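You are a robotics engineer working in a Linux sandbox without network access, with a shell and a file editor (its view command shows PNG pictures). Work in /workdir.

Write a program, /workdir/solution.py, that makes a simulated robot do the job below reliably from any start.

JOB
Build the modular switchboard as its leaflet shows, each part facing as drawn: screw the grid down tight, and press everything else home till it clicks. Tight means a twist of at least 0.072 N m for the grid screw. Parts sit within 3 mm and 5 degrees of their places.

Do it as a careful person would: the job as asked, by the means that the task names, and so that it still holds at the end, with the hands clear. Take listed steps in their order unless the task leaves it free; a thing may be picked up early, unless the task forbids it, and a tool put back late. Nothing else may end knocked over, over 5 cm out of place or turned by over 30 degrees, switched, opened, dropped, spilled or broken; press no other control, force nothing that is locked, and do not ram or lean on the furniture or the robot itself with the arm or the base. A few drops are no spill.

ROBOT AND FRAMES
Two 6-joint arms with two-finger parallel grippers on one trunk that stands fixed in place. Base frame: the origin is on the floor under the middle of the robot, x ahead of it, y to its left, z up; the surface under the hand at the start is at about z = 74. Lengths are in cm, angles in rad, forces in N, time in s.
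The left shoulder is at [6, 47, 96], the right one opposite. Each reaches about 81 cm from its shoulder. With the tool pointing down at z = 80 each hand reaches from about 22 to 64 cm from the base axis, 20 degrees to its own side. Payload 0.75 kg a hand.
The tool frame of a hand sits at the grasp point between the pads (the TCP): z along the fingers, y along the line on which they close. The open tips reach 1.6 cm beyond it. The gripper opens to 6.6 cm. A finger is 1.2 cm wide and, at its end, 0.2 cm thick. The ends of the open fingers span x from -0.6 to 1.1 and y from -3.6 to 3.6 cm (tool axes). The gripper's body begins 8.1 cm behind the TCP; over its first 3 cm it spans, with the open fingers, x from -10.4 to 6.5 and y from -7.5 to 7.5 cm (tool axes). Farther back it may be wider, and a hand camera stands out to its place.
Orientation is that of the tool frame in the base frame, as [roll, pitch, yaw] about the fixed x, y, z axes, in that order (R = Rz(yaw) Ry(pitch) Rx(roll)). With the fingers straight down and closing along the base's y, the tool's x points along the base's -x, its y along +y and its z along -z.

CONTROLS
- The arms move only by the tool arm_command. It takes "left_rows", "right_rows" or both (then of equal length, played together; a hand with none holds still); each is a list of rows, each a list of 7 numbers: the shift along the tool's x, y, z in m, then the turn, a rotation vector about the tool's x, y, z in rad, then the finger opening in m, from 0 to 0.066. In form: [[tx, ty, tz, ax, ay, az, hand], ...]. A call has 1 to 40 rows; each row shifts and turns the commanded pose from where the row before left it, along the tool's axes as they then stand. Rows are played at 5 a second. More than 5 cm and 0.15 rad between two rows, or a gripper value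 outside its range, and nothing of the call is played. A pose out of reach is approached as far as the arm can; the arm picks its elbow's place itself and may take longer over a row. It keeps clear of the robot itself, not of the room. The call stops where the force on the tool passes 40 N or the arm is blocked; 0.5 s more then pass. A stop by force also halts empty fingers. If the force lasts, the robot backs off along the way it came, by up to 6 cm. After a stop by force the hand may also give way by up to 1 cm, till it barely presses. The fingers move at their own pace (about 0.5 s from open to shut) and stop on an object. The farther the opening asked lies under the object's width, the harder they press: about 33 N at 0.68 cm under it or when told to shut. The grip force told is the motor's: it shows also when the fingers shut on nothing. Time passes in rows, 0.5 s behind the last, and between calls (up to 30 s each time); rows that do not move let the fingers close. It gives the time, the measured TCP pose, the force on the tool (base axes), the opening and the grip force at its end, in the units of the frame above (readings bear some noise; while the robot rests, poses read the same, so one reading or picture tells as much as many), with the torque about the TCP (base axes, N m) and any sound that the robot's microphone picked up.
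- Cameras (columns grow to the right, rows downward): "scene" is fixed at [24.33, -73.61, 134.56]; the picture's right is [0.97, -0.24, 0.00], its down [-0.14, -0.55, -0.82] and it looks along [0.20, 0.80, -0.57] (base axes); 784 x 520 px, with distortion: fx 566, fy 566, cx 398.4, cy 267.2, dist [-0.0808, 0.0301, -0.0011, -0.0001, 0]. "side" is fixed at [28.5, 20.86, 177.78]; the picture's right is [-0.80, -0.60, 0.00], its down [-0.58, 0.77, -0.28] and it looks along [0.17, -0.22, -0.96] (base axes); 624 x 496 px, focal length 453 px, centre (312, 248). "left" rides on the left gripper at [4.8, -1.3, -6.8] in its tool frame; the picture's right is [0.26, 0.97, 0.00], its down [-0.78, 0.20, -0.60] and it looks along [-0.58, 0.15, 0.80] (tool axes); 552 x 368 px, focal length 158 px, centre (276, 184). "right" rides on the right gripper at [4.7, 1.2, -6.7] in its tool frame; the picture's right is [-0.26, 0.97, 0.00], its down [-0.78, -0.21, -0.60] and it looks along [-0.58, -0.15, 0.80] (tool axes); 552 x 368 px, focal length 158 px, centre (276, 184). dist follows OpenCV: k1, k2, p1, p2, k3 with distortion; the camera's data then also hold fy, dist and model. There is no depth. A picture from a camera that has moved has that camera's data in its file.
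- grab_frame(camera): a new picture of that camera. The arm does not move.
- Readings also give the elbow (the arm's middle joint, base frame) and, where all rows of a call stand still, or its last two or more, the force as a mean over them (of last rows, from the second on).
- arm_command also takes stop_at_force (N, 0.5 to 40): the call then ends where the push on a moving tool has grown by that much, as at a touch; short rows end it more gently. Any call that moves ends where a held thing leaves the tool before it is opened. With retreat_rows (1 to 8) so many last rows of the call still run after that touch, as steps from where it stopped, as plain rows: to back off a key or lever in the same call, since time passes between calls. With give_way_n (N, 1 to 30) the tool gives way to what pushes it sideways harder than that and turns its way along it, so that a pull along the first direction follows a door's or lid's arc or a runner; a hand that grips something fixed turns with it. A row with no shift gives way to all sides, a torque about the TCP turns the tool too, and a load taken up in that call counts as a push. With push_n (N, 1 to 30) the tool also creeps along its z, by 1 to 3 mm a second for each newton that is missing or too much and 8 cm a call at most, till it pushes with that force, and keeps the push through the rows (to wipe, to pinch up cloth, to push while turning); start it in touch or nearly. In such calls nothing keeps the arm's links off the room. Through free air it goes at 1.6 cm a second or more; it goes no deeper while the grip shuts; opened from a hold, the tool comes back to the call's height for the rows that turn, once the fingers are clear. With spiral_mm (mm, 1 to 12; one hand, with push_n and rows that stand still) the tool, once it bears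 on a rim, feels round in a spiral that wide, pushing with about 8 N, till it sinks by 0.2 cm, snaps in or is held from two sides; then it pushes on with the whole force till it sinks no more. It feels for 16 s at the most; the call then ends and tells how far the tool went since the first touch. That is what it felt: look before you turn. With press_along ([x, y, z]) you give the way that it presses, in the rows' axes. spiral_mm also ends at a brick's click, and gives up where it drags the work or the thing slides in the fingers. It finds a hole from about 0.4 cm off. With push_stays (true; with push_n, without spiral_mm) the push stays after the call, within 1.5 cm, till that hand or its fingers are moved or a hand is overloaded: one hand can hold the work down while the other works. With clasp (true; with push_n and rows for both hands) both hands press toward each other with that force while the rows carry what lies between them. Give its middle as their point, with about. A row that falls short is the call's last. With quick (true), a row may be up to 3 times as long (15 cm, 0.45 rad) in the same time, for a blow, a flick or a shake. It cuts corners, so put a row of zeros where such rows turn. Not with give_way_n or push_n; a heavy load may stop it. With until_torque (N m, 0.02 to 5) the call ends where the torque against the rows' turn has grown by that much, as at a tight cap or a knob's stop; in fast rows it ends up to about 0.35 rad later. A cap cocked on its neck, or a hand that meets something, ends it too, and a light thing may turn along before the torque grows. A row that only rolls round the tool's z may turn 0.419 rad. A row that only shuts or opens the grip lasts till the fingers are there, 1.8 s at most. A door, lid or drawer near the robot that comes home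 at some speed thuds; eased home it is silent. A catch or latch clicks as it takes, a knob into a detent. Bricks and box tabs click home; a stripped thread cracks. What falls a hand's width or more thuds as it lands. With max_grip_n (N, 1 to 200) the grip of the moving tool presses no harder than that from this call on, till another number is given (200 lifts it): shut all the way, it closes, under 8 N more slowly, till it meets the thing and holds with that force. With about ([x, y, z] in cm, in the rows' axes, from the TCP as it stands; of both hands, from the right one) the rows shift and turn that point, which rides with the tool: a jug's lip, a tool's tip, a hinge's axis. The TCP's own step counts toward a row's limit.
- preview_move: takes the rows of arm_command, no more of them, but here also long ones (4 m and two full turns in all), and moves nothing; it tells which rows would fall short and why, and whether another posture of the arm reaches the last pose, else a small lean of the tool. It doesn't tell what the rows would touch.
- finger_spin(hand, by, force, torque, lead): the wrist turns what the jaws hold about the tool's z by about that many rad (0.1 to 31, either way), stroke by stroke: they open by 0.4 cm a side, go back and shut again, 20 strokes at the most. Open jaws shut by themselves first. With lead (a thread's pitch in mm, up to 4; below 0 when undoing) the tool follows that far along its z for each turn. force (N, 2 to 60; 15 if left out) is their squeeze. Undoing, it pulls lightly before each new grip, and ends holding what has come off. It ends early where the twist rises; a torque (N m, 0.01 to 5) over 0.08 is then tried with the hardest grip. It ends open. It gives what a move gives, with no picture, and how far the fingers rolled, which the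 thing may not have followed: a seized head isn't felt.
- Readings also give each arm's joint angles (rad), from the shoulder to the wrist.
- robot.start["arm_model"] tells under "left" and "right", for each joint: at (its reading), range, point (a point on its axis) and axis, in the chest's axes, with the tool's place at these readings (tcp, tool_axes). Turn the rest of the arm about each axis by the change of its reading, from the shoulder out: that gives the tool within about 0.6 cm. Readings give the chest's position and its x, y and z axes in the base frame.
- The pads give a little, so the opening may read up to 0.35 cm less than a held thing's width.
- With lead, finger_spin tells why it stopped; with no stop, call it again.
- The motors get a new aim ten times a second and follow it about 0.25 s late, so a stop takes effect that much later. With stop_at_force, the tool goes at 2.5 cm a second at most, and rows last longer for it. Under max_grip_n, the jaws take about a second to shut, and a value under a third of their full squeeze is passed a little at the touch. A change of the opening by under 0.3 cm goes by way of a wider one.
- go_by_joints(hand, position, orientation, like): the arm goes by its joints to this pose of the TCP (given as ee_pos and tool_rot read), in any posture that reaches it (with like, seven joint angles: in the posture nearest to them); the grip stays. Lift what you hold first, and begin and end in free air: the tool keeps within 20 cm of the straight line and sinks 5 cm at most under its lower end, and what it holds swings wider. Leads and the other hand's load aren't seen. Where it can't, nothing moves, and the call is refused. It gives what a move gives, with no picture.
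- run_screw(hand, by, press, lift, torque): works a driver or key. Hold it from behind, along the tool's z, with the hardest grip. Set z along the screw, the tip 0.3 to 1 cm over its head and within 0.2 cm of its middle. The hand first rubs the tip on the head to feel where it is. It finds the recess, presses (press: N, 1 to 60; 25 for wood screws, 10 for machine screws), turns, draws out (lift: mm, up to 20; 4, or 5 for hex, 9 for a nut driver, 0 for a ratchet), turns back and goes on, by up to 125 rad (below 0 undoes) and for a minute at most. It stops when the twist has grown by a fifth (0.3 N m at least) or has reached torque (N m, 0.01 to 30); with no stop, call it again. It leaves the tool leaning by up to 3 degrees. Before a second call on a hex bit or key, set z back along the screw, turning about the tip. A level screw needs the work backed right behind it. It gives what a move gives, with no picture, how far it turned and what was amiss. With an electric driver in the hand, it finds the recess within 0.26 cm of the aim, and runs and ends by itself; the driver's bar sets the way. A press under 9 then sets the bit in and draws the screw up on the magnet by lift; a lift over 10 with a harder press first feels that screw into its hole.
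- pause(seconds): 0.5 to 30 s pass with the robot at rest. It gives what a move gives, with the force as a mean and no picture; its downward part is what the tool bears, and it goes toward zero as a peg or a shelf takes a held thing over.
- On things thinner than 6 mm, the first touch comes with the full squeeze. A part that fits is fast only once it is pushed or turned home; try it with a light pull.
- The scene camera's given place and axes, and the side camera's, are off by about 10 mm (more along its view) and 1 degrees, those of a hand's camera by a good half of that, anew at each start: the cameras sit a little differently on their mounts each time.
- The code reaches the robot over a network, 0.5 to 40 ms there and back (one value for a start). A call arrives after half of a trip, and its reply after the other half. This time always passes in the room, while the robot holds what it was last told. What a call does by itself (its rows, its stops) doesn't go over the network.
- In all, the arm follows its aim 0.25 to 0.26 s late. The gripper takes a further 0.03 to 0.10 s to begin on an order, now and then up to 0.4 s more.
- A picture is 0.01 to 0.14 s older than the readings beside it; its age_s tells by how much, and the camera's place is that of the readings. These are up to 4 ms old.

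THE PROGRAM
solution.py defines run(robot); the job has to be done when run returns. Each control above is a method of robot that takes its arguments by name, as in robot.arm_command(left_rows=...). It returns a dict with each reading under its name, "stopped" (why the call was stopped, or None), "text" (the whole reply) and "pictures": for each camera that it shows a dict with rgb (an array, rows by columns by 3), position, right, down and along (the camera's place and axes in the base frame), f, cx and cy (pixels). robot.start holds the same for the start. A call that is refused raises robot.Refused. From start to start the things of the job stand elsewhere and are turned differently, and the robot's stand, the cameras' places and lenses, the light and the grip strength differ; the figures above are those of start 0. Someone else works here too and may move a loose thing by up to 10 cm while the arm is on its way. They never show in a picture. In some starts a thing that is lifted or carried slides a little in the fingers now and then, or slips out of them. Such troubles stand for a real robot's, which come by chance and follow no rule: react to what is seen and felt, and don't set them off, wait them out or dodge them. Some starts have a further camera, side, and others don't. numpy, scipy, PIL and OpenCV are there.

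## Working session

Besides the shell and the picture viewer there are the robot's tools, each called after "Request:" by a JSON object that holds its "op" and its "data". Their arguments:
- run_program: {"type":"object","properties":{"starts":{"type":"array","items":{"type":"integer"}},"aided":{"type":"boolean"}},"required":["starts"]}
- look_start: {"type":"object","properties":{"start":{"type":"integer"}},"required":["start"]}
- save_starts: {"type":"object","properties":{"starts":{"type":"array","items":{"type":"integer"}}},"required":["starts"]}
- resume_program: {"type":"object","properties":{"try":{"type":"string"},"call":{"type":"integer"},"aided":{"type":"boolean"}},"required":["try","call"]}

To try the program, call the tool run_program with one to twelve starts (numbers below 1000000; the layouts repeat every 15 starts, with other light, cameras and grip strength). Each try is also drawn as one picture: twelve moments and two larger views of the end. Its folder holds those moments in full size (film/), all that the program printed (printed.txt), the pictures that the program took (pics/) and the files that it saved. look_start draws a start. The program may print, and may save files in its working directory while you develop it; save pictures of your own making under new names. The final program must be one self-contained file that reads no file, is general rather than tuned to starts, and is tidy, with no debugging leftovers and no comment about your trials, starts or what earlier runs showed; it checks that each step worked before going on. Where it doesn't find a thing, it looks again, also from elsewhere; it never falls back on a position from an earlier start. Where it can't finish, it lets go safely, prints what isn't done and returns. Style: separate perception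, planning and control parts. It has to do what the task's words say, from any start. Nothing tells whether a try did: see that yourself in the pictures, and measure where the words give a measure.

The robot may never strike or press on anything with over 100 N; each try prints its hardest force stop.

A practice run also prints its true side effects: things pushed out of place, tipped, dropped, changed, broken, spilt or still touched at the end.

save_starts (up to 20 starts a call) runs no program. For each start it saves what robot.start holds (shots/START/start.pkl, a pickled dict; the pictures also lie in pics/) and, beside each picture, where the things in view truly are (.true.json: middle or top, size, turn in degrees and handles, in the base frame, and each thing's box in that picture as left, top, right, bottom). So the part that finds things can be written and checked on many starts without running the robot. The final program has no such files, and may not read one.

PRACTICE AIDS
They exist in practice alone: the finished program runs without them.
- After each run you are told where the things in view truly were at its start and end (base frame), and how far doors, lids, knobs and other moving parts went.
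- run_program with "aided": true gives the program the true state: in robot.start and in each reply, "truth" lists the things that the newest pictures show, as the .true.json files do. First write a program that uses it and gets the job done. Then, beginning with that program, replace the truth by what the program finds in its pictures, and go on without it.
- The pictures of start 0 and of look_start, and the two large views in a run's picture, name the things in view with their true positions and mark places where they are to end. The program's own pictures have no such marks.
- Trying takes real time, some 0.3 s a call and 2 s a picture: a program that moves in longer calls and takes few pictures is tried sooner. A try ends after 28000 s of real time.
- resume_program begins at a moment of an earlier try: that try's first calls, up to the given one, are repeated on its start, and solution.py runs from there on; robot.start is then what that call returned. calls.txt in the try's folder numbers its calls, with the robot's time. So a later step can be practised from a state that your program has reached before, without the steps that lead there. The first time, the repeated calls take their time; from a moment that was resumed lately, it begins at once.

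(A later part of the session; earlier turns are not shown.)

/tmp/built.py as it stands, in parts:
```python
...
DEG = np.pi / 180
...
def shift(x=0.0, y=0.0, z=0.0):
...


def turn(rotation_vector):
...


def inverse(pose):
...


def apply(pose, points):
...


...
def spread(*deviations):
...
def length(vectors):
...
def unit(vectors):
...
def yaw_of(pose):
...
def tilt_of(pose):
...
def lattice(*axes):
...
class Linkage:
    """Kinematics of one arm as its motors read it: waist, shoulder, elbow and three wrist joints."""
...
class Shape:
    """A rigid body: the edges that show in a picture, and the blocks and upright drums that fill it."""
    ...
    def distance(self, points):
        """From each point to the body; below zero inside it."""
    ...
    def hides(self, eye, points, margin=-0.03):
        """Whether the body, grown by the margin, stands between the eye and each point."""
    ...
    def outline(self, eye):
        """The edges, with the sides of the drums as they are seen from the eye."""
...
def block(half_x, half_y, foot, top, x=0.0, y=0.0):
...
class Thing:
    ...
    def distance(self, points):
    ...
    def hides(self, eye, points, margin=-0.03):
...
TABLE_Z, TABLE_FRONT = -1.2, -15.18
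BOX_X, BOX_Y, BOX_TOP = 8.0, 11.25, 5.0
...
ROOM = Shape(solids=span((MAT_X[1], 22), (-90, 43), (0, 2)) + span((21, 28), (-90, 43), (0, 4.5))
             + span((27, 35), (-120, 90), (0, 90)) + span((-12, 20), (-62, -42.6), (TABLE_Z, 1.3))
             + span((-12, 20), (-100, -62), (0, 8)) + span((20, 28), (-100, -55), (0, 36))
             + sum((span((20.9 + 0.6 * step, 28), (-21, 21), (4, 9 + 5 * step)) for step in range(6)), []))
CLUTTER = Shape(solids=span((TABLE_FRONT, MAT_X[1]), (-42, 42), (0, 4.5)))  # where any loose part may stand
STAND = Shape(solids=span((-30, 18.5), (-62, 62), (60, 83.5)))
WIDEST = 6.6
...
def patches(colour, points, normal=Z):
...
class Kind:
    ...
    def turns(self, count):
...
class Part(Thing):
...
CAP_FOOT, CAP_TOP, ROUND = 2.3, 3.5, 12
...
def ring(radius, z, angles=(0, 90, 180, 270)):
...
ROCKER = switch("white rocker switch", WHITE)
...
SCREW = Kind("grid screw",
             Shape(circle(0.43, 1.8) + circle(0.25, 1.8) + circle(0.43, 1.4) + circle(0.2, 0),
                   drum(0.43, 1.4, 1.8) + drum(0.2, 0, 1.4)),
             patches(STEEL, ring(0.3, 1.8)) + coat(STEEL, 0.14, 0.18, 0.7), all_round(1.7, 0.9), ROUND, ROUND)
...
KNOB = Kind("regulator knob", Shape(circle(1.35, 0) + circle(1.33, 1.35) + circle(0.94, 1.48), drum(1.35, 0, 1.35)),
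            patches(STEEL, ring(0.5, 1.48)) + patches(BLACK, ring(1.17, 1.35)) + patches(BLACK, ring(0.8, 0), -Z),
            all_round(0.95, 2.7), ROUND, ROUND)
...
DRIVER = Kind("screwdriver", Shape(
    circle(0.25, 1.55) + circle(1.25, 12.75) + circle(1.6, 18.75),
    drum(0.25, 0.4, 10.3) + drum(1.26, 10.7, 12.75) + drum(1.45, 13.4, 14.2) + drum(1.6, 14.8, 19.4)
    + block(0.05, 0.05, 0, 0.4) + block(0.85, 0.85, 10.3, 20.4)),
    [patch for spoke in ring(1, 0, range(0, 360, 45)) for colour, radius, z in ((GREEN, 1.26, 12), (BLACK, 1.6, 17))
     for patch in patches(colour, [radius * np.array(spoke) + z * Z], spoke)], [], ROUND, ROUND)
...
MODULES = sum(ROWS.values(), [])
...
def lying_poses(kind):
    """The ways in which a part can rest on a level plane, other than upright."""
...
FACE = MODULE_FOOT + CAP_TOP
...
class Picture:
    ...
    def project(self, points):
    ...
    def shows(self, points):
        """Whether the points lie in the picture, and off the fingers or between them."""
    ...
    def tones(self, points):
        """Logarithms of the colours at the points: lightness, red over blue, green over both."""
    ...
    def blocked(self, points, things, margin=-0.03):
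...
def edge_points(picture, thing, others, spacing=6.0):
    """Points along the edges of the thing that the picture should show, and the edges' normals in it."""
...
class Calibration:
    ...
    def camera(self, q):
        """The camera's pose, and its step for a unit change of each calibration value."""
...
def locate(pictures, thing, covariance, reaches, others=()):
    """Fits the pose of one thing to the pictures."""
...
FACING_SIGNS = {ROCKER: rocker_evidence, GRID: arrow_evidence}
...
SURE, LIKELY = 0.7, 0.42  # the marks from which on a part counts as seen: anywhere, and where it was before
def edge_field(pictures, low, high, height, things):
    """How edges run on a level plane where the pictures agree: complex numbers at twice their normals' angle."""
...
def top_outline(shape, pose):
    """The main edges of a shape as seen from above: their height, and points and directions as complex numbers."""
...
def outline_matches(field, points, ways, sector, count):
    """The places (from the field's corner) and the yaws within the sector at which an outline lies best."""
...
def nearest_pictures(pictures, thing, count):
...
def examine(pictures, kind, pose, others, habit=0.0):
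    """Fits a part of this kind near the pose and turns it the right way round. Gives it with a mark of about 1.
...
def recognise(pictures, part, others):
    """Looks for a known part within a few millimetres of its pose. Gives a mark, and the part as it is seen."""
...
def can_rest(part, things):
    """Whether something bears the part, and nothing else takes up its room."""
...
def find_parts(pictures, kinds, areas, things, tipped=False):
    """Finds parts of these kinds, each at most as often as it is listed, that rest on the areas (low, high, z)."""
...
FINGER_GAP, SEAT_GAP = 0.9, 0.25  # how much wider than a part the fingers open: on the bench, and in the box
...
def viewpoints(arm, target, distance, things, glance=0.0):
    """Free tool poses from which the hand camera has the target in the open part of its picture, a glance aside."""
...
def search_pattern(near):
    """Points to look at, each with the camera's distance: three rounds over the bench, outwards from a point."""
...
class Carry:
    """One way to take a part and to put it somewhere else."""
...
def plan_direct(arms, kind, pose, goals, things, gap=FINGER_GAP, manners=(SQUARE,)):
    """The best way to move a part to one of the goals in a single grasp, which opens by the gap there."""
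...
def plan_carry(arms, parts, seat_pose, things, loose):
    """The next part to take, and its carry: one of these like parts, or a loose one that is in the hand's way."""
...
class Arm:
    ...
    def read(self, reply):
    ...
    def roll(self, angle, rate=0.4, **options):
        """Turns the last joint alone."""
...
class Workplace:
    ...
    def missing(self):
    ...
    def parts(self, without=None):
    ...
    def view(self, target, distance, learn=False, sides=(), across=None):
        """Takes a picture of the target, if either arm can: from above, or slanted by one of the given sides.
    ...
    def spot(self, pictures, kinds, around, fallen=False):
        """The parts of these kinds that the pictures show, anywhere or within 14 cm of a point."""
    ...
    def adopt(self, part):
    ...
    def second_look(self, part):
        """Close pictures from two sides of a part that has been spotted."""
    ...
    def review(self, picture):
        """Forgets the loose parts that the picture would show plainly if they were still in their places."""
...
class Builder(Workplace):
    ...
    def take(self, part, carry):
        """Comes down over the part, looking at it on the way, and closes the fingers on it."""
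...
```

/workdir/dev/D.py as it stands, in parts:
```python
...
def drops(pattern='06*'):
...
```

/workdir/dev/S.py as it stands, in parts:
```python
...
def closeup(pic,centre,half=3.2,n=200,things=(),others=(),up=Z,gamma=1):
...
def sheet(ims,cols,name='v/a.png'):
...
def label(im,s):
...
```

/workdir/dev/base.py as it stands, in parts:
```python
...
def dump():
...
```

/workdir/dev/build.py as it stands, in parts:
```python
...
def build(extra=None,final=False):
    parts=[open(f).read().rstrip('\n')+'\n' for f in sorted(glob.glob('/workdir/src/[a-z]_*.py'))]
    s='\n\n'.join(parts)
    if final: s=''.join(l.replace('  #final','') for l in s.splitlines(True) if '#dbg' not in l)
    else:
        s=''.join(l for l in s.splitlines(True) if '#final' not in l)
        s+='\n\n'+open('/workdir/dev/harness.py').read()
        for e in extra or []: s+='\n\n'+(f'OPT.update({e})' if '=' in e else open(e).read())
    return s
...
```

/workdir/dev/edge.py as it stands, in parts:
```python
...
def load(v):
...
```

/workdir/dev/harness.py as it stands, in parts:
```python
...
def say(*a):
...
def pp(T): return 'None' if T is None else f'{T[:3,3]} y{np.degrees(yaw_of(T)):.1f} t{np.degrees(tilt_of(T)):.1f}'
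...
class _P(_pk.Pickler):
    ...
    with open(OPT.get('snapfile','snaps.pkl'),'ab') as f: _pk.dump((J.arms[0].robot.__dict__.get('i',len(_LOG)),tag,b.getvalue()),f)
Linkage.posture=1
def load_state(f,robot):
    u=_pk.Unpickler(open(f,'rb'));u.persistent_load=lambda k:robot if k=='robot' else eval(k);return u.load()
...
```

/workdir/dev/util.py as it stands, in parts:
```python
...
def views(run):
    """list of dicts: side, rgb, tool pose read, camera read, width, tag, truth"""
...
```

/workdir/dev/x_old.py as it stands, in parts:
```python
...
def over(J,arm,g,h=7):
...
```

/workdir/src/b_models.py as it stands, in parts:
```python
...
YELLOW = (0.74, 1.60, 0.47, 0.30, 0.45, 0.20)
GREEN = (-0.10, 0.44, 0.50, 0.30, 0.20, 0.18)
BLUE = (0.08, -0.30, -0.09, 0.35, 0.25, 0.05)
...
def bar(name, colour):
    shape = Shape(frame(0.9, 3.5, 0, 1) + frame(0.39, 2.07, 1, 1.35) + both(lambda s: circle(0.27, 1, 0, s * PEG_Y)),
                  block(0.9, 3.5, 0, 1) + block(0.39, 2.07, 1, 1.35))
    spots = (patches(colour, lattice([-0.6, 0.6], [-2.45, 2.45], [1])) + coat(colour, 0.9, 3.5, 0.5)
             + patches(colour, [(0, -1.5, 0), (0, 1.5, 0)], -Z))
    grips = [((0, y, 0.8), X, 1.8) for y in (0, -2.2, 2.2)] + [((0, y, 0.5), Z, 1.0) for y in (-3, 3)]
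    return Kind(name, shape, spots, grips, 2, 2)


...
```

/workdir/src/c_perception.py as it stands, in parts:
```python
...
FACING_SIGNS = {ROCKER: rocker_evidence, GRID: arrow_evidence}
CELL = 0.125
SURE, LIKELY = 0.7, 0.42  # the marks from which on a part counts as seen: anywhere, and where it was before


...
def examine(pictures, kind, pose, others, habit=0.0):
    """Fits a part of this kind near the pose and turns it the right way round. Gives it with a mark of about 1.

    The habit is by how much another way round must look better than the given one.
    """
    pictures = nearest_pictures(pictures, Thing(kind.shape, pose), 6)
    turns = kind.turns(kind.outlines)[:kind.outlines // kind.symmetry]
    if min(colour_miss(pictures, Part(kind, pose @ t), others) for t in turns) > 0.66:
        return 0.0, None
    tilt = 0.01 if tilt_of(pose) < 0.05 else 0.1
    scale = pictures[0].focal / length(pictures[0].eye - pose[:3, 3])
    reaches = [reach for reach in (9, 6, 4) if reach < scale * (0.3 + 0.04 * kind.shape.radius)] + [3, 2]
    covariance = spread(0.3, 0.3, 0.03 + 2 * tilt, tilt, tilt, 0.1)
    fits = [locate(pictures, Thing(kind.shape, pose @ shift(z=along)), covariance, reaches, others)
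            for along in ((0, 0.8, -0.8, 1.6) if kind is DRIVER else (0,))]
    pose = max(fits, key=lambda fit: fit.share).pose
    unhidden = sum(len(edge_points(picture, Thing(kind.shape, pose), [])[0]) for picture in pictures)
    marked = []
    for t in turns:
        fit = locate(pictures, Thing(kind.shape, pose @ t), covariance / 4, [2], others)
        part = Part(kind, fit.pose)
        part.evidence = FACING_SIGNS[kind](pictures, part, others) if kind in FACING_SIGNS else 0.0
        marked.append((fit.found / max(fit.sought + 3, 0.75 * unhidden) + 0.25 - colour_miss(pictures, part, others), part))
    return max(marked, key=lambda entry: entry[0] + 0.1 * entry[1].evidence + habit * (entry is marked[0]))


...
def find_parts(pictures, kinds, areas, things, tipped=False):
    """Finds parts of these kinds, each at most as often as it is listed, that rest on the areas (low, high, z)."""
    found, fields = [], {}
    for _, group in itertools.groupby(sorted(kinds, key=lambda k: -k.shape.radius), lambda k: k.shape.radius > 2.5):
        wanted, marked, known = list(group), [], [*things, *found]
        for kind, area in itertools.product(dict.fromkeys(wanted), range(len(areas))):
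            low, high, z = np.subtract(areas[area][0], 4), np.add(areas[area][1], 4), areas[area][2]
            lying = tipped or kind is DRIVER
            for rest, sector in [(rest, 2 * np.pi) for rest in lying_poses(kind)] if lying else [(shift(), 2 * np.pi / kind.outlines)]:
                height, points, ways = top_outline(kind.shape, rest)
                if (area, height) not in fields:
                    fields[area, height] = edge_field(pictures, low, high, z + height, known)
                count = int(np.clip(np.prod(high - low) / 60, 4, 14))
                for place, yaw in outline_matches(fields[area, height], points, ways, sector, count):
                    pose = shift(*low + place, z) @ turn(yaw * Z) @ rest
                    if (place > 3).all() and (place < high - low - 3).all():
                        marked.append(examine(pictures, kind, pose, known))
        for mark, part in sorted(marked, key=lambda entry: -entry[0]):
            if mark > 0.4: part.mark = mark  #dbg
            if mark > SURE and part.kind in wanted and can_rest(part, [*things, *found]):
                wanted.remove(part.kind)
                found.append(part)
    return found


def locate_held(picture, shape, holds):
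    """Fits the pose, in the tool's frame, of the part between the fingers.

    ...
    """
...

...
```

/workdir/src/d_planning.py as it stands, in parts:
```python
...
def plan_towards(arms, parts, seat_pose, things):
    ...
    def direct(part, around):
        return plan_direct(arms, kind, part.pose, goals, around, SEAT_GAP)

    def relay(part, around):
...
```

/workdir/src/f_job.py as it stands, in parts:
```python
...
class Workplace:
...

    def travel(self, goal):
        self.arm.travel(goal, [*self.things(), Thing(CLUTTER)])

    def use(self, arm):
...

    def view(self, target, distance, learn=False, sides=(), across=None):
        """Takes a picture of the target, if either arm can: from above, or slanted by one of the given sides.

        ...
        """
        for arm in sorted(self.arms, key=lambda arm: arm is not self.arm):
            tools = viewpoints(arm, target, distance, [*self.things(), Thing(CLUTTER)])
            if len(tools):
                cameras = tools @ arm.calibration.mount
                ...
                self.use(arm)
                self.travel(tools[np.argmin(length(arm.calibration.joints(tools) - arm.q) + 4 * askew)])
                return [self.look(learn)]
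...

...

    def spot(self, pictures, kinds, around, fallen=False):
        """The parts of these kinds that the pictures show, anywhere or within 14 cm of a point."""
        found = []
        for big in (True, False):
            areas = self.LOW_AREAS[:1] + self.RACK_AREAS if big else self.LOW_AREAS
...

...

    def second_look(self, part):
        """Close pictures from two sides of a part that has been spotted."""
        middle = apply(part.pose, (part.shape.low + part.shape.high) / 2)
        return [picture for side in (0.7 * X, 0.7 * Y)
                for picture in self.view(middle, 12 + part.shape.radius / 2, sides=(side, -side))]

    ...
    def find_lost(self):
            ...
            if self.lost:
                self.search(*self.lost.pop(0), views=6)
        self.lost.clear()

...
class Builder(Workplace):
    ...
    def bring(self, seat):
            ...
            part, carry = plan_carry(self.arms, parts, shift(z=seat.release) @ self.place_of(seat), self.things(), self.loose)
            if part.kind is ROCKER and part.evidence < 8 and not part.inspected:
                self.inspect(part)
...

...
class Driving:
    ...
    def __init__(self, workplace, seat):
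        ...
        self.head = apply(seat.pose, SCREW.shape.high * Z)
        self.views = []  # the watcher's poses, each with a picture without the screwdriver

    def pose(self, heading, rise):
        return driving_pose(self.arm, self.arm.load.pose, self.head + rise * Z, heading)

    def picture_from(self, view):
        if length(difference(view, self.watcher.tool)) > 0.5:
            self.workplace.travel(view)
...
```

View /workdir/v/a.png

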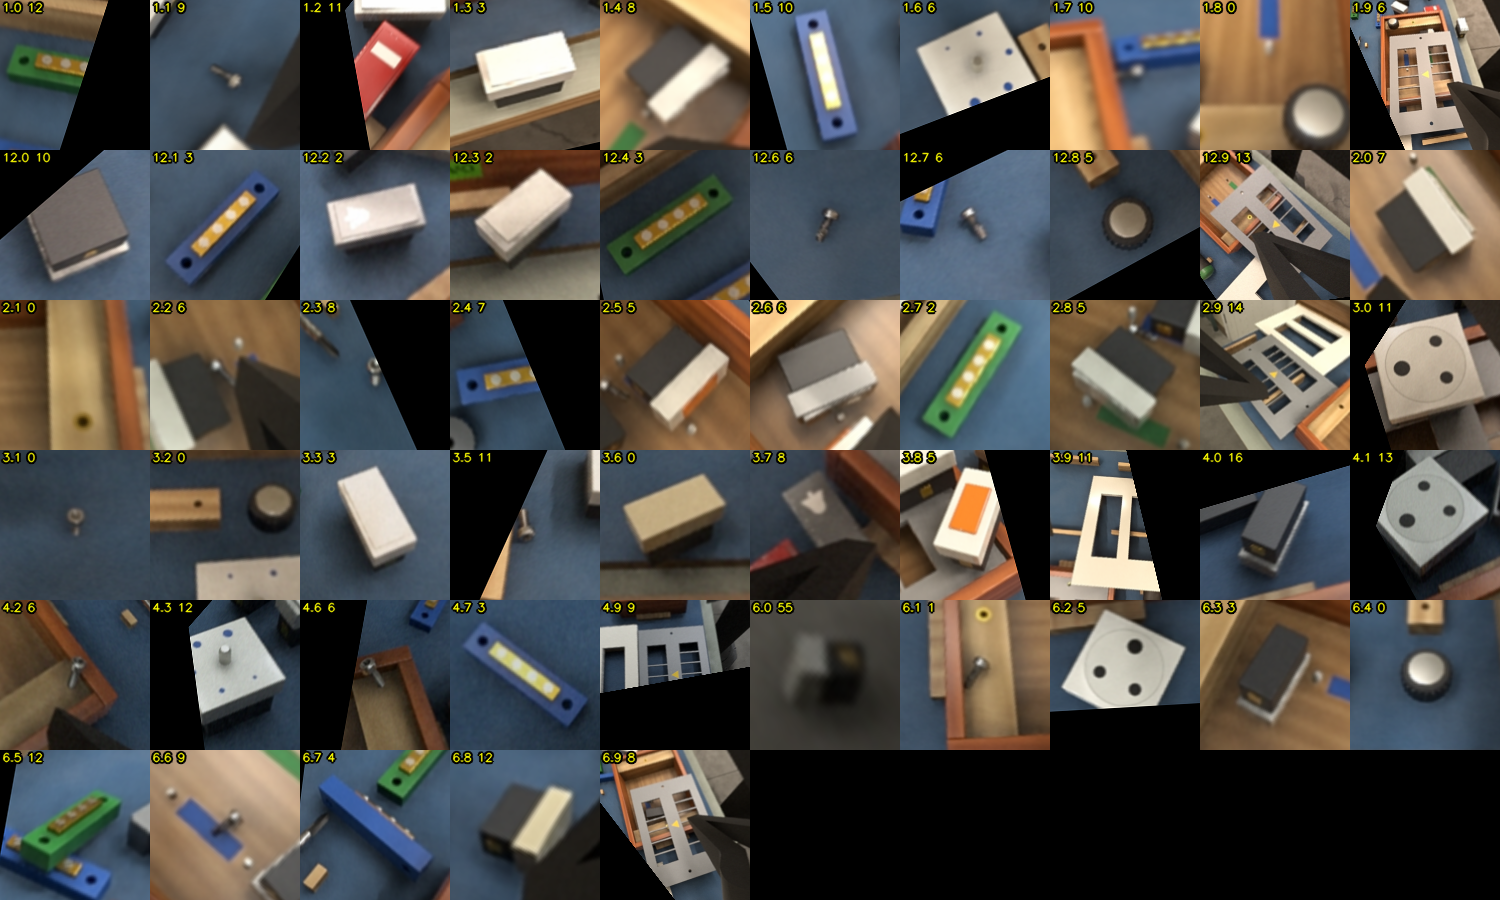

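```bash
cd /workdir && cat > /tmp/a.py <<'EOF'
from dev.ed import sub
sub('c','''def locate_held(picture, shape, holds):''','''def strange_edges(picture, things, width):
    """The edges that none of the things explains, widened to so many pixels, as cosines and sines of twice their angle."""
    slopes = cv2.Scharr(picture.rgb, -1, 0, 1, scale=1 / 32) - 1j * cv2.Scharr(picture.rgb, -1, 1, 0, scale=1 / 32)
    squares = np.einsum("ijk,ijk->ij", slopes, slopes)
    strange = np.ones(squares.shape, np.float32)
    for thing in things:
        points = edge_points(picture, thing, [other for other in things if other is not thing], 2.0)[0]
        strange[tuple(np.round(picture.project(points)).astype(int).T[::-1])] = 0
    squares *= cv2.erode(strange, np.ones((5, 5))) / (abs(squares) + 60)
    wide = cv2.dilate(np.dstack([squares.real, squares.imag, -squares.real, -squares.imag]), np.ones((width, width)))
    return cv2.GaussianBlur(wide[..., :2] - wide[..., 2:], (0, 0), width / 3)


def evidence_in_space(pictures, points, cell, colours, things):
    """For each point, how much the pictures speak for an edge through it along each of the WAYS, and for each colour."""
    forms, matches, weights = np.zeros((len(points), 3, 3)), np.zeros((len(points), len(colours))), 0.3
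    for picture in pictures:
        weight = picture.shows(points) * np.minimum(15 / length(points - picture.eye), 1) ** 2
        weight[weight > 0] *= ~picture.blocked(points[weight > 0], things, -cell / 2)
        seen, weights = np.flatnonzero(weight), weights + weight
        pixels = picture.project(points[seen])
        width = 2 * int(0.7 * cell * picture.focal / length(points.mean(0) - picture.eye)) + 1
        edges = strange_edges(picture, things, max(width, 3))[tuple(np.round(pixels).astype(int).T[::-1])] @ [1, -1j]
        slants = (pixels - picture.middle) @ [1, 1j] / picture.focal
        images = picture.camera[:3, :2] @ [1, 1j] - slants[:, None] * picture.camera[:3, 2]
        edges *= weight[seen] / (1 + abs(slants) ** 2 / 2)
        forms[seen] += (edges[:, None, None] * images[:, None] * images[..., None]).real
        errors = ((picture.tones(points[seen]) - picture.mat_tone)[:, None] - colours[:, :3] + [0.4, 0, 0])
        matches[seen] += weight[seen, None] * 3 / (3 + length(errors / (colours[:, 3:] + [0.3, 0.07, 0.02])) ** 2)
    edges = forms.reshape(-1, 9) @ (WAYS[:, None] * WAYS[..., None]).reshape(-1, 9).T
    return np.float32(np.c_[edges, matches].T / weights)


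def tumbles(kind, step):
    """All turns of a part that differ in outline, about a step apart; a plate does not turn over."""
    count = round(np.pi / 2 / step)
    for tilt in np.linspace(0, np.pi, 2 * count + 1)[:count // 2 + 2 if kind.plate else None]:
        spins = max(4 * round(count * np.sin(tilt)) // kind.outlines * (kind.outlines < ROUND), 1)
        for spin, yaw in itertools.product(kind.turns(spins * kind.outlines)[:spins], kind.turns(4 * count)):
            yield yaw @ turn(tilt * X) @ spin


def guess_fallen(pictures, kind, around, reach, things):
    """Poses, the likeliest first, in which a part may have fallen onto the things within reach of a point."""
    shape, spots = kind.shape, np.array(kind.patches)
    middle, radius = (shape.low + shape.high) / 2, length(shape.high - shape.low) / 2
    cell = 0.22 * np.sqrt(radius)
    rim, half = int(radius / cell) + 2, int(reach / cell)
    across = cell * np.arange(-half - rim, half + rim + 1)
    heights = np.arange(TABLE_Z - cell, FACE + min(2 * radius, 7), cell)
    points = lattice(around[0] + across, around[1] + across, heights)
    strides = np.array([len(across) * len(heights), len(heights), 1])
    colours, hues = np.unique(spots[:, 6:], axis=0, return_inverse=True)
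    evidence = evidence_in_space(pictures, points, cell, colours, things).ravel()
    ground = np.full(len(points), TABLE_Z)
    for thing in things:
        near = np.flatnonzero(length(points - thing.pose[:3, 3]) < thing.shape.radius)
        depth = -thing.distance(points[near])
        ground[near] = np.where(depth > 0, points[near, 2] + depth, ground[near])
    ground = np.repeat(ground.reshape(-1, len(heights)).max(1) - heights[0], len(heights)).astype(np.float32)
    columns = lattice(*[np.arange(rim, rim + 2 * half + 1)] * 2, [0]).astype(int) @ strides
    guesses = []
    for rotation in tumbles(kind, min(2.4 * cell / radius, 0.4)):
        pose = rotation @ shift(*-middle)
        eyes = apply(inverse(pose), ring(3 * radius, 5 * radius))
        edges = shape.outline(eyes.mean(0))
        ends = np.cumsum(length(edges[:, 1] - edges[:, 0]))
        index, fractions = np.divmod(np.interp(np.arange(0.5, 80) / 80 * ends[-1], np.r_[0, ends], range(len(ends) + 1)), 1)
        starts, stops = edges[index.astype(int)].transpose(1, 0, 2)
        samples = starts + fractions[:, None] * (stops - starts)
        shown = sum(~shape.hides(eye, samples) for eye in eyes) ** 2
        facing = np.maximum(spots[:, 3:6] @ pose[2, :3] + 0.4, 0)
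        weights = np.r_[shown / shown.sum(), 0.7 * facing / facing.sum()].astype(np.float32)
        layers = np.r_[abs((stops - starts) @ pose[:3, :3].T @ WAYS.T).argmax(1), len(WAYS) + hues.ravel()]
        offsets = layers * len(points) + np.round(apply(pose, np.r_[samples, spots[:, :3]]) / cell).astype(int) @ strides
        feet = apply(pose, samples[::2])
        rises = (ground[np.round(0.8 * feet[:, :2] / cell).astype(int) @ strides[:2, None] + columns] - feet[:, 2:]).max(0)
        places = columns + np.round(rises / cell).astype(int)
        scores = weights[weights > 0] @ evidence.take(offsets[weights > 0, None] + places, mode="clip")
        best = scores.argmax()
        guesses.append((scores[best], shift(*points[columns[best]] + rises[best] * Z) @ pose))
    return sorted(guesses, key=lambda guess: -guess[0])


def locate_held(picture, shape, holds):''')
sub('c','''CELL = 0.125
''','''CELL = 0.125
WAYS = unit(np.concatenate([np.roll(lattice(*[np.tan(np.arange(-2, 3) * 18 * DEG)] * 2, [1]), i, 1) for i in range(3)]))
''')
EOF
python3 - < /tmp/a.py; cat > dev/t25.py <<'EOF'
from dev.D import *
sel=sys.argv[1:]
for tag,kind,at,P,things,c,J in drops():
    if c is None or c[2]<-5 or sel and tag not in sel: continue
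    th=[t for t in things if t.shape not in (ROOM,STAND)];t=time.time()
    around=c[:2]+np.random.default_rng(0).uniform(-5,5,2)
    G=guess_fallen(P,kind,around,9,th);mid=(kind.shape.low+kind.shape.high)/2
    e=[length(apply(g[1],mid)-c) for g in G];k=next((i for i,x in enumerate(e) if x<(1.5 if kind.plate else .8)),-1)
    far=next((g[0] for g,x in zip(G,e) if x>3.5),0)
    print(tag,kind.name[-10:],'views',sum(p.shows(c[None])[0] and not p.blocked(c[None],th)[0] for p in P),'rank',k,f'{G[0][0]:.2f} {G[k][0]:.2f} far {far:.2f} tilt {tilt_of(G[k][1])/DEG:.0f}',len(G),f'{time.time()-t:.1f}s',flush=True)
EOF
python3 -m dev.t25
```

```text
1.0  earth bar views 3 rank 0 0.69 0.69 far 0.61 tilt 90 2256 5.4s
1.1 grid screw views 3 rank 14 0.74 0.67 far 0.68 tilt 180 144 8.8s
1.2 wer switch views 3 rank 0 0.69 0.69 far 0.60 tilt 0 1360 5.2s
1.3 ker switch views 4 rank 0 0.74 0.74 far 0.65 tilt 0 1360 6.1s
1.4 ker switch views 4 rank 0 0.74 0.74 far 0.65 tilt 90 1360 7.0s
1.5 eutral bar views 3 rank 0 0.78 0.78 far 0.53 tilt 15 2256 6.4s
1.6  regulator views 4 rank 0 0.82 0.82 far 0.61 tilt 0 1152 4.0s
1.7 grid screw views 1 rank -1 0.63 0.50 far 0.63 tilt 45 144 9.0s
1.9 odule grid views 4 rank 0 0.75 0.75 far 0.51 tilt 9 2520 5.3s
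12.0 socket views 4 rank 1 0.59 0.59 far 0.59 tilt 180 1152 4.2s
12.1 eutral bar views 4 rank 0 0.79 0.79 far 0.47 tilt 90 2256 6.1s
12.2  bell push views 4 rank 0 0.86 0.86 far 0.69 tilt 0 1360 7.2s
12.3 ker switch views 4 rank 0 0.79 0.79 far 0.70 tilt 0 1360 5.7s
12.4  earth bar views 4 rank 0 0.87 0.87 far 0.55 tilt 90 2256 7.5s
12.6 grid screw views 4 rank 17 0.63 0.61 far 0.63 tilt 90 144 7.6s
12.7 grid screw views 4 rank 47 0.71 0.64 far 0.71 tilt 112 144 8.3s
12.8 lator knob views 4 rank 0 1.22 1.22 far 0.00 tilt 0 144 4.2s
12.9 odule grid views 4 rank 0 0.72 0.72 far 0.51 tilt 9 2520 5.8s
2.0 ker switch views 4 rank 0 0.85 0.85 far 0.57 tilt 72 1360 7.6s
2.2 grid screw views 4 rank 141 0.73 0.56 far 0.69 tilt 68 144 11.9s
2.3 grid screw views 3 rank 2 0.67 0.65 far 0.67 tilt 23 144 11.0s
2.4 eutral bar views 4 rank 0 0.80 0.80 far 0.61 tilt 15 2256 7.7s
2.5  indicator views 4 rank 0 0.78 0.78 far 0.72 tilt 72 1360 7.0s
2.6  bell push views 4 rank 0 0.79 0.79 far 0.69 tilt 90 1360 7.2s
2.7  earth bar views 4 rank 0 0.81 0.81 far 0.68 tilt 90 2256 7.1s
2.8 ker switch views 4 rank 1 0.81 0.80 far 0.81 tilt 90 1360 6.8s
2.9 odule grid views 3 rank 0 0.61 0.61 far 0.54 tilt 9 2520 4.8s
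3.0 socket views 2 rank 0 0.67 0.67 far 0.59 tilt 0 1152 4.9s
3.1 grid screw views 4 rank 0 0.90 0.90 far 0.65 tilt 0 144 9.7s
3.3 ker switch views 4 rank 0 0.87 0.87 far 0.55 tilt 0 1360 5.8s
3.5 grid screw views 2 rank 3 0.64 0.63 far 0.64 tilt 45 144 6.1s
3.6 ream blank views 4 rank 0 0.77 0.77 far 0.62 tilt 0 1360 4.6s
3.7  bell push views 4 rank 0 0.72 0.72 far 0.70 tilt 18 1360 7.0s
3.8  indicator views 4 rank 0 0.73 0.73 far 0.64 tilt 18 1360 6.3s
3.9 over plate views 3 rank 0 0.72 0.72 far 0.53 tilt 8 2772 4.0s
4.0 ker switch views 3 rank 60 0.60 0.50 far 0.60 tilt 0 1360 6.7s
4.1 socket views 2 rank 0 0.54 0.54 far 0.49 tilt 0 1152 4.5s
4.2 grid screw views 4 rank -1 0.70 0.52 far 0.70 tilt 90 144 8.4s
4.3  regulator views 2 rank 0 0.64 0.64 far 0.49 tilt 0 1152 2.4s
4.6 grid screw views 4 rank 59 0.80 0.64 far 0.80 tilt 112 144 5.2s
4.7 eutral bar views 4 rank 0 0.82 0.82 far 0.51 tilt 15 2256 3.7s
4.9 odule grid views 4 rank 0 0.67 0.67 far 0.54 tilt 9 2520 2.9s
6.1 grid screw views 4 rank -1 0.70 0.52 far 0.70 tilt 45 144 6.3s
6.2 socket views 4 rank 0 0.73 0.73 far 0.48 tilt 15 1152 3.0s
6.3 ker switch views 4 rank 0 0.66 0.66 far 0.51 tilt 180 1360 4.0s
6.4 lator knob views 4 rank 0 1.18 1.18 far 0.64 tilt 0 144 2.2s
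6.5  earth bar views 2 rank 1 0.60 0.58 far 0.44 tilt 15 2256 3.5s
6.6 grid screw views 3 rank -1 0.71 0.55 far 0.71 tilt 68 144 5.7s
6.7 eutral bar views 4 rank 0 0.79 0.79 far 0.63 tilt 90 2256 3.9s
6.8 ream blank views 3 rank 0 0.69 0.69 far 0.61 tilt 90 1360 3.4s
6.9 odule grid views 3 rank 0 0.74 0.74 far 0.50 tilt 9 2520 3.0s
```

```bash
cd /workdir && cat > /tmp/a.py <<'EOF'
from dev.D import *
for tag,kind,at,P,things,c,J in drops():
    if 'bar' in kind.name and tag not in('6.5','6.7'):
        th=[t for t in things if t.shape not in (ROOM,STAND)]
        F=find_parts(P,[kind],[(c[:2]-3,c[:2]+3,0)],th)
        if F:
            pts=apply(F[0].pose,[(0,-1,1.35),(0,0,1.35),(0,1,1.35),(0,.5,1.35),(0,1.5,1.35)])
            for p in nearest_pictures(P,F[0],2): t=p.tones(pts)-p.mat_tone;print(tag,t[:3].mean(0),t[3:].mean(0))
EOF
python3 - < /tmp/a.py
```

```text
1.0 [0.06 1.43 0.32] [0.52 0.66 0.02]
1.0 [-0.18  1.01  0.36] [0.05 0.91 0.11]
1.5 [0.87 0.54 0.07] [ 0.93  0.37 -0.01]
1.5 [0.38 1.03 0.11] [0.64 0.7  0.03]
12.1 [0.41 1.54 0.34] [0.82 0.53 0.01]
12.1 [0.12 1.66 0.35] [0.69 0.65 0.03]
12.4 [0.07 1.74 0.38] [0.66 0.68 0.04]
12.4 [0.03 1.76 0.38] [0.59 0.62 0.02]
2.4 [-0.03  1.68  0.32] [0.42 0.81 0.04]
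2.4 [0.17 1.51 0.28] [0.68 0.62 0.02]
2.7 [0.47 1.27 0.21] [0.87 0.61 0.01]
2.7 [0.08 1.59 0.29] [0.51 0.76 0.03]
4.7 [0.87 1.08 0.24] [1.08 0.55 0.01]
4.7 [0.19 1.7  0.36] [0.82 0.64 0.01]
```

```bash
cd /workdir && cat > /tmp/a.py <<'EOF'
from dev.ed import sub
sub('b','''GREEN = (-0.10''','''BRASS = (0.30, 1.30, 0.25, 0.50, 0.50, 0.16)
GREEN = (-0.10''')
sub('b','''             + patches(colour, [(0, -1.5, 0), (0, 1.5, 0)], -Z))''','''             + patches(BRASS, lattice([0], [-1, 0, 1], [1.35])) + patches(colour, lattice([0], [-2, -1, 0, 1, 2], [0]), -Z))''')
sub('c','''def locate_held(picture, shape, holds):''','''def find_fallen(pictures, kind, around, reach, things):
    """Looks for a part that lies anyhow within reach of a point. Gives the best mark, and the part as it is seen."""
    tried, marked = [np.inf * kind.shape.corners()[:1, :1]], [(0.0, None)]
    tried = []
    for _, pose in guess_fallen(pictures, kind, around, reach, things):
        corners, guess = apply(pose, kind.shape.corners()), Thing(kind.shape, pose)
        nearest = nearest_pictures(pictures, guess, 4)
        if nearest and all(length(corners - other).mean() > 0.6 * np.sqrt(kind.shape.radius) for other in tried):
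            tried.append(corners)
            reaches = (4, 3) if kind is SCREW else (7, 5, 4, 3)
            fit = locate(nearest, guess, spread(0.4, 0.4, 0.4, 0.15, 0.15, 0.15), reaches, things)
            if fit.share > 0.45 and can_rest(Thing(kind.shape, fit.pose), things):
                marked.append(examine(pictures, kind, fit.pose, things))
            if len(tried) == 25 or marked[-1][0] > 0.95:
                break
    find_fallen.marked = marked  #dbg
    return max(marked, key=lambda entry: entry[0])


def locate_held(picture, shape, holds):''')
sub('c','''    tried, marked = [np.inf * kind.shape.corners()[:1, :1]], [(0.0, None)]
    tried = []
''','''    tried, marked = [], [(0.0, None)]
''')
EOF
python3 - < /tmp/a.py; cat > dev/t25.py <<'EOF'
from dev.D import *
sel=sys.argv[1:];ims=[];out=[]
for tag,kind,at,P,things,c,J in drops():
    if c is None or c[2]<-5 or sel and tag not in sel and kind.name.split()[-1] not in sel: continue
    th=[t for t in things if t.shape not in (ROOM,STAND)];t=time.time()
    around=c[:2]+np.random.default_rng(0).uniform(-5,5,2)
    m,part=find_fallen(P,kind,around,9,th);mid=(kind.shape.low+kind.shape.high)/2
    M=[x for x in find_fallen.marked if x[1]];e=length(apply(part.pose,mid)-c) if part else 99
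    other=max([x[0] for x in M if length(apply(x[1].pose,mid)-apply(part.pose,mid))>.5 or x[1].pose[:3,2]@part.pose[:3,2]<.95],default=0)
    out.append(f'{tag} {kind.name.split()[-1][:5]} {m:.2f}/{other:.2f} e{e:.1f} t{tilt_of(part.pose)/DEG if part else 0:.0f} {time.time()-t:.0f}s')
    cc=apply(part.pose,mid) if part else c
    p=max(P,key=lambda p:p.shows(cc[None])[0]*(1+(not p.blocked(cc[None],th)[0]))/length(p.eye-cc))
    ims.append(label(closeup(p,cc,15 if kind.plate else 2 if kind is SCREW else 4,150,[part] if part else [],th),f'{tag} {m:.2f} e{e:.1f}'))
print(' | '.join(out));sheet(ims,min(10,len(ims)))
EOF
time python3 -m dev.t25
```

```text
1.0 bar 0.73/0.67 e1.0 t116 5s | 1.1 screw 0.81/0.75 e0.1 t89 6s | 1.2 switc 0.89/0.56 e0.2 t1 5s | 1.3 switc 0.58/0.40 e0.2 t1 5s | 1.4 switc 0.79/0.63 e0.2 t87 5s | 1.5 bar 0.87/0.57 e0.1 t1 4s | 1.6 regul 0.84/0.14 e0.2 t1 3s | 1.7 screw 0.81/0.57 e9.6 t138 5s | 1.9 grid 1.00/0.00 e0.1 t0 3s | 12.0 socke 0.96/0.00 e0.1 t178 3s | 12.1 bar 1.01/0.00 e0.1 t2 4s | 12.2 push 0.93/0.69 e0.2 t1 5s | 12.3 switc 0.99/0.00 e0.2 t0 4s | 12.4 bar 0.72/0.49 e0.2 t1 5s | 12.6 screw 0.73/0.67 e0.2 t89 4s | 12.7 screw 0.64/0.61 e6.7 t114 5s | 12.8 knob 0.93/0.45 e0.1 t0 3s | 12.9 grid 1.03/0.00 e0.1 t9 3s | 2.0 switc 0.96/0.00 e0.2 t71 4s | 2.2 screw 0.76/0.64 e3.6 t90 6s | 2.3 screw 0.96/0.76 e0.1 t1 5s | 2.4 bar 0.95/0.00 e0.1 t1 3s | 2.5 indic 1.04/0.00 e0.0 t86 3s | 2.6 push 0.93/0.93 e0.2 t84 5s | 2.7 bar 1.04/0.00 e0.1 t0 4s | 2.8 switc 1.02/0.69 e0.2 t86 45s | 2.9 grid 1.06/0.00 e0.1 t3 3s | 3.0 socke 0.99/0.00 e0.1 t6 3s | 3.1 screw 0.88/0.85 e0.1 t1 6s | 3.3 switc 1.03/0.00 e0.2 t1 4s | 3.5 screw 0.83/0.82 e0.7 t156 5s | 3.6 blank 1.07/0.00 e0.1 t0 3s | 3.7 push 0.97/0.81 e0.3 t4 5s | 3.8 indic 0.82/0.55 e0.0 t9 5s | 3.9 plate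 1.14/0.00 e0.0 t13 3s | 4.0 switc 0.19/0.00 e0.8 t11 5s | 4.1 socke 0.82/0.23 e0.1 t2 3s | 4.2 screw 0.73/0.70 e10.3 t159 7s | 4.3 regul 1.03/0.00 e0.1 t0 2s | 4.6 screw 0.71/0.69 e12.5 t108 7s | 4.7 bar 0.99/0.00 e0.1 t3 4s | 4.9 grid 1.05/0.00 e0.1 t0 3s | 6.1 screw 0.79/0.74 e0.7 t162 10s | 6.2 socke 1.06/0.00 e0.1 t0 4s | 6.3 switc 1.03/0.00 e0.1 t179 5s | 6.4 knob 0.79/0.00 e0.1 t2 4s | 6.5 bar 0.79/0.69 e0.2 t19 5s | 6.6 screw 0.71/0.69 e3.2 t91 9s | 6.7 bar 0.67/0.66 e0.1 t98 6s | 6.8 blank 1.06/0.00 e0.1 t86 5s | 6.9 grid 1.02/0.00 e0.1 t0 3s
real	4m30.963s
user	4m23.503s
sys	0m34.854s
```

View /workdir/v/a.png

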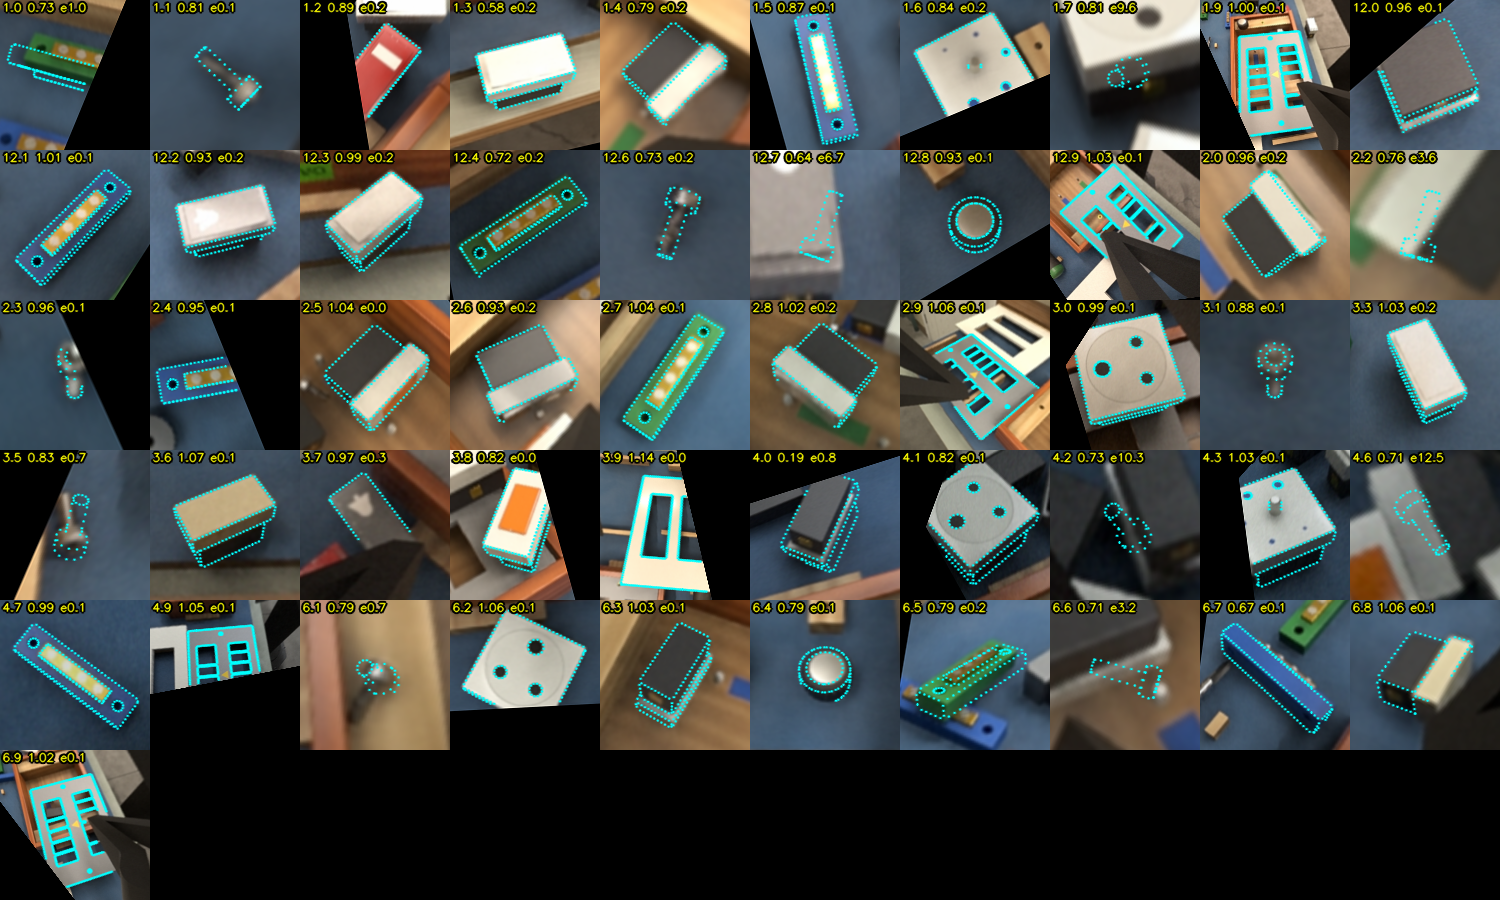

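```bash
cd /workdir && cat > /tmp/a.py <<'EOF'
from dev.ed import sub
sub('f','''    def travel(self, goal):
        self.arm.travel(goal, [*self.things(), Thing(CLUTTER)])
''','''    def scenery(self, without=None):
        """The things that show in a picture of the bench."""
        return [self.box, self.bench, self.fittings, *self.parts(without)]

    def travel(self, goal, avoid=()):
        self.arm.travel(goal, [*self.things(), Thing(CLUTTER), *avoid])
''')
sub('f','learn=False, sides=(), across=None):','learn=False, sides=(), across=None, avoid=()):')
sub('f','''            tools = viewpoints(arm, target, distance, [*self.things(), Thing(CLUTTER)])
''','''            tools = viewpoints(arm, target, distance, [*self.things(), Thing(CLUTTER), *avoid])
''')
sub('f','+ 4 * askew)])','+ 4 * askew)], avoid)')
sub('f','''    def spot(self, pictures, kinds, around, fallen=False):
...
        return found
''','''    def spot(self, pictures, kinds, around, tipped=False):
        """The parts of these kinds that the pictures show on level ground, anywhere or within 14 cm of a point."""
        found = []
        for big in (True, False):
            areas = self.LOW_AREAS[:1] + self.RACK_AREAS if big else self.LOW_AREAS
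            if tipped:
                areas = areas + [(p.pose[:2, 3] - 12, p.pose[:2, 3] + 12, apply(p.pose, p.shape.high)[2])
                                 for p in self.parts() if p.kind.plate]
            if around is not None:
                areas = [(np.maximum(low, around[:2] - 14), np.minimum(high, around[:2] + 14), z) for low, high, z in areas]
            areas = [area for area in areas if np.less(area[0], area[1]).all()]
            found += find_parts(pictures, [kind for kind in kinds if (kind.shape.radius > 8) == big], areas,
                                self.scenery() + found, tipped)
        return found
''')
sub('f','''    def second_look(self, part):
...
        return False
''','''    def look_round(self, thing):
        """Close pictures from three sides of a thing, and its middle."""
        middle, size = apply(thing.pose, (thing.shape.low + thing.shape.high) / 2), length(thing.shape.high - thing.shape.low)
        sides = ring(0.55, 0, self.dice.uniform(0, 120) + np.array([0, 120, 240]))
        return sum((self.view(middle, 12.5 + 0.4 * size, sides=[side], avoid=[thing]) for side in sides), []), middle

    def identify(self, lead):
        """Looks closely where a part seems to be. Gives it as it lies there, or None."""
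        pictures, middle = self.look_round(lead)
        marked = [recognise(pictures, lead, self.scenery(lead)), find_fallen(pictures, lead.kind, middle, 2.5, self.scenery(lead))]
        mark, part = max(marked, key=lambda entry: entry[0] + 0.05 * (entry is marked[0]))
        say('identify', lead.kind.name, pp(lead.pose), [(round(m, 2), p and pp(p.pose)) for m, p in marked])  #dbg
        keep('id', lead, pictures, self)  #dbg
        return part if mark > SURE - 0.05 else None

    def search(self, kind, near, views=None):
        """Looks over the bench, first near the given point, for a missing part of this kind. Tells if it is found."""
        pictures, mirages, big = [], [np.full(3, np.inf)], kind.shape.radius > 8
        heap = Thing(CLUTTER, shift(z=6)) if big else Thing(Shape(solids=block(BOX_X, BOX_Y, 0, BOX_TOP + 2.5)))
        for (target, distance), side in zip(search_pattern(near)[:views], itertools.cycle(ring(0.5, 0, (0, 120, 240)))):
            if kind not in self.missing():
                break
            self.arm.opening = WIDEST
            for picture in self.view(target, distance + 9 * big, sides=[side], avoid=[heap]):
                self.review(picture)
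                pictures.append(picture)
            if len(pictures) > 2:
                nearest = sorted(pictures, key=lambda picture: length(picture.eye - target))[:5]
                leads = self.spot(nearest, [kind], target) + self.spot(nearest, [kind] * 3 * (kind is SCREW), target, True)
                for lead in filter(None, [*leads, find_fallen(nearest, kind, target, 10, self.scenery())[1]]):
                    if length(mirages[-12:] - lead.pose[:3, 3]).min() > 0.7:
                        mirages.append(lead.pose[:3, 3])
                        if part := self.identify(lead):
                            self.adopt(part)
                            return True
        return False
''')
sub('d','''    views = []
    for distance, offset in ((17, 0), (14, 4), (21, -3)):
...
    return views
''','''    views = []
    for distance, offset in ((17, 0), (14, 4), (21, -3)):
        targets = lattice(np.array([-10, 2, 13]) + offset / 2, np.arange(-36, 37, 9) + offset)
        for x, y in [near[:2]] * 3 + sorted(targets, key=lambda target: length(target - near[:2])):
            views.append((np.array([x, y, BOX_TOP if abs(x) < BOX_X and abs(y) < BOX_Y else 2]), distance))
    return views
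''')
sub('d','''        return plan_direct(arms, kind, part.pose, goals, around, SEAT_GAP)
''','''        return plan_direct(arms, kind, part.pose, goals, around, SEAT_GAP) if tilt_of(part.pose) < 0.5 else Carry()
''')
sub('f','self.search(*self.lost.pop(0), views=6)','self.search(*self.lost.pop(0), views=8)')
sub('f','if part.kind is ROCKER and part.evidence < 8 and not part.inspected:','if part.kind is ROCKER and part.evidence < 8 and not part.inspected and tilt_of(part.pose) < 0.5:')
sub('c','if kind in FACING_SIGNS else 0.0','if kind in FACING_SIGNS and tilt_of(pose) < 0.5 else 0.0')
sub('c','''            lying = tipped or kind is DRIVER
...
                        marked.append(examine(pictures, kind, pose, known))
''','''            rest, outlines = (lying_poses(kind)[0], 1) if tipped or kind is DRIVER else (shift(), kind.outlines)
            height, points, ways = top_outline(kind.shape, rest)
            if (area, height) not in fields:
                fields[area, height] = edge_field(pictures, low, high, z + height, known)
            count = int(np.clip(np.prod(high - low) / 60, 4, 14))
            for place, yaw in outline_matches(fields[area, height], points, ways, 2 * np.pi / outlines, count):
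                if (place > 3).all() and (place < high - low - 3).all():
                    marked.append(examine(pictures, kind, shift(*low + place, z) @ turn(yaw * Z) @ rest, known))
''')
sub('c','''                marked.append(examine(pictures, kind, fit.pose, things))
''','''                upright = shift(*fit.pose[:3, 3]) @ turn(yaw_of(fit.pose) * Z)
                marked.append(examine(pictures, kind, upright if tilt_of(fit.pose) < 0.04 else fit.pose, things))
''')
EOF
python3 - < /tmp/a.py
python3 - <<'EOF'
p='/workdir/dev/harness.py';s=open(p).read()
s=s.replace("Linkage.posture=1\n","""def keep(tag,x,P,J):
    if _SAY[0]:
        Q=[dict(p.__dict__,rgb=cv2.imencode('.png',np.uint8(np.clip(p.rgb+.5,0,255)))[1],fingers=cv2.imencode('.png',np.uint8(p.fingers))[1]) for p in P]
        with open(f'{tag}{len(_LOG)}.pkl','wb') as f: _P(f).dump((x,Q,J,J.arms[0].robot.truth))
def kept(f):
    x,Q,J,T=load_state(f,None);P=[]
    for q in Q: p=object.__new__(Picture);p.__dict__.update(q,rgb=np.float32(cv2.imdecode(q['rgb'],1)),fingers=cv2.imdecode(q['fingers'],0)>0);P.append(p)
    return x,P,J,T
Linkage.posture=1
""")
open(p,'w').write(s)
EOF
cat > dev/t26.py <<'EOF'
from dev.D import *
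import os
sel=sys.argv[1:];C=pickle.load(open('/tmp/poses.pkl','rb')) if os.path.exists('/tmp/poses.pkl') else {}
for tag,kind,at,P,things,c,J in drops():
    if c is None or c[2]<-5 or sel and tag not in sel and kind.name.split()[-1] not in sel: continue
    th=J.scenery();mid=(kind.shape.low+kind.shape.high)/2;note=''
    if tag not in C:
        m,part=find_fallen(P,kind,c,1,th)
        if kind is SCREW:
            F=J.spot(P,[SCREW],c)+J.spot(P,[SCREW]*3,c,True);note=[(round(p.mark,2),round(length(apply(p.pose,mid)-c),1)) for p in F],round(m,2),part and round(length(apply(part.pose,mid)-c),1)
            part=next((p for p in F if length(apply(p.pose,mid)-c)<.4),part)
        C[tag]=part and part.pose;pickle.dump(C,open('/tmp/poses.pkl','wb'))
    if C[tag] is None: print(tag,'none',note);continue
    part=Part(kind,C[tag]);J.loose=[p for p in J.loose]+[part];seat=next(s for s in J.seats if s.kind is kind);t=time.time();out=[]
    if kind in MODULES+[SCREW,KNOB] and not J.grid: seat=replace(seat,pose=shift(z=.3)@seat.pose)
    for k in range(5):
        try: p,carry=plan_carry(J.arms,[part],shift(z=seat.release)@seat.pose,J.things(),J.loose)
        except Failure as f: out.append('FAIL');break
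        out.append(f"{'' if p is part else 'other:'}{carry.cost:.0f}>t{tilt_of(carry.goal)/DEG:.0f}");p.pose=carry.goal
        if carry.final: break
    if len(out)>1 or note or out==['FAIL'] or tilt_of(C[tag])>.1: print(tag,kind.name.split()[-1],np.round(c,1),f't{tilt_of(C[tag])/DEG:.0f}',*out,f'{time.time()-t:.0f}s',note,flush=True)
EOF
time python3 -m dev.t26
```

```text
1.1 screw [  5.2 -27.3   0.3] t89 other:5>t0 other:5>t0 other:5>t0 37>t0 0>t0 210s ([(0.7, np.float64(20.0))], 0.8, np.float64(0.1))
1.2 switch [ -5.8 -13.8   1.7] t0 other:5>t0 2>t0 3s 
1.4 switch [-3.  -5.3  1.7] t87 FAIL 14s 
1.7 screw [  8.7 -12.5   0.3] t176 FAIL 24s ([], 0.37, np.float64(1.0))
12.0 socket [ -4.2 -20.2   1.7] t178 FAIL 16s 
12.1 bar [ 12.3 -20.3   0.7] t0 11>t0 3>t0 5s 
12.4 bar [ 17.  -20.5   0.7] t10 21>t0 5>t0 11s 
Still running in the background as job /tmp/bash_jobs.1000/cdaf7ffcceab (pid 14848).
```

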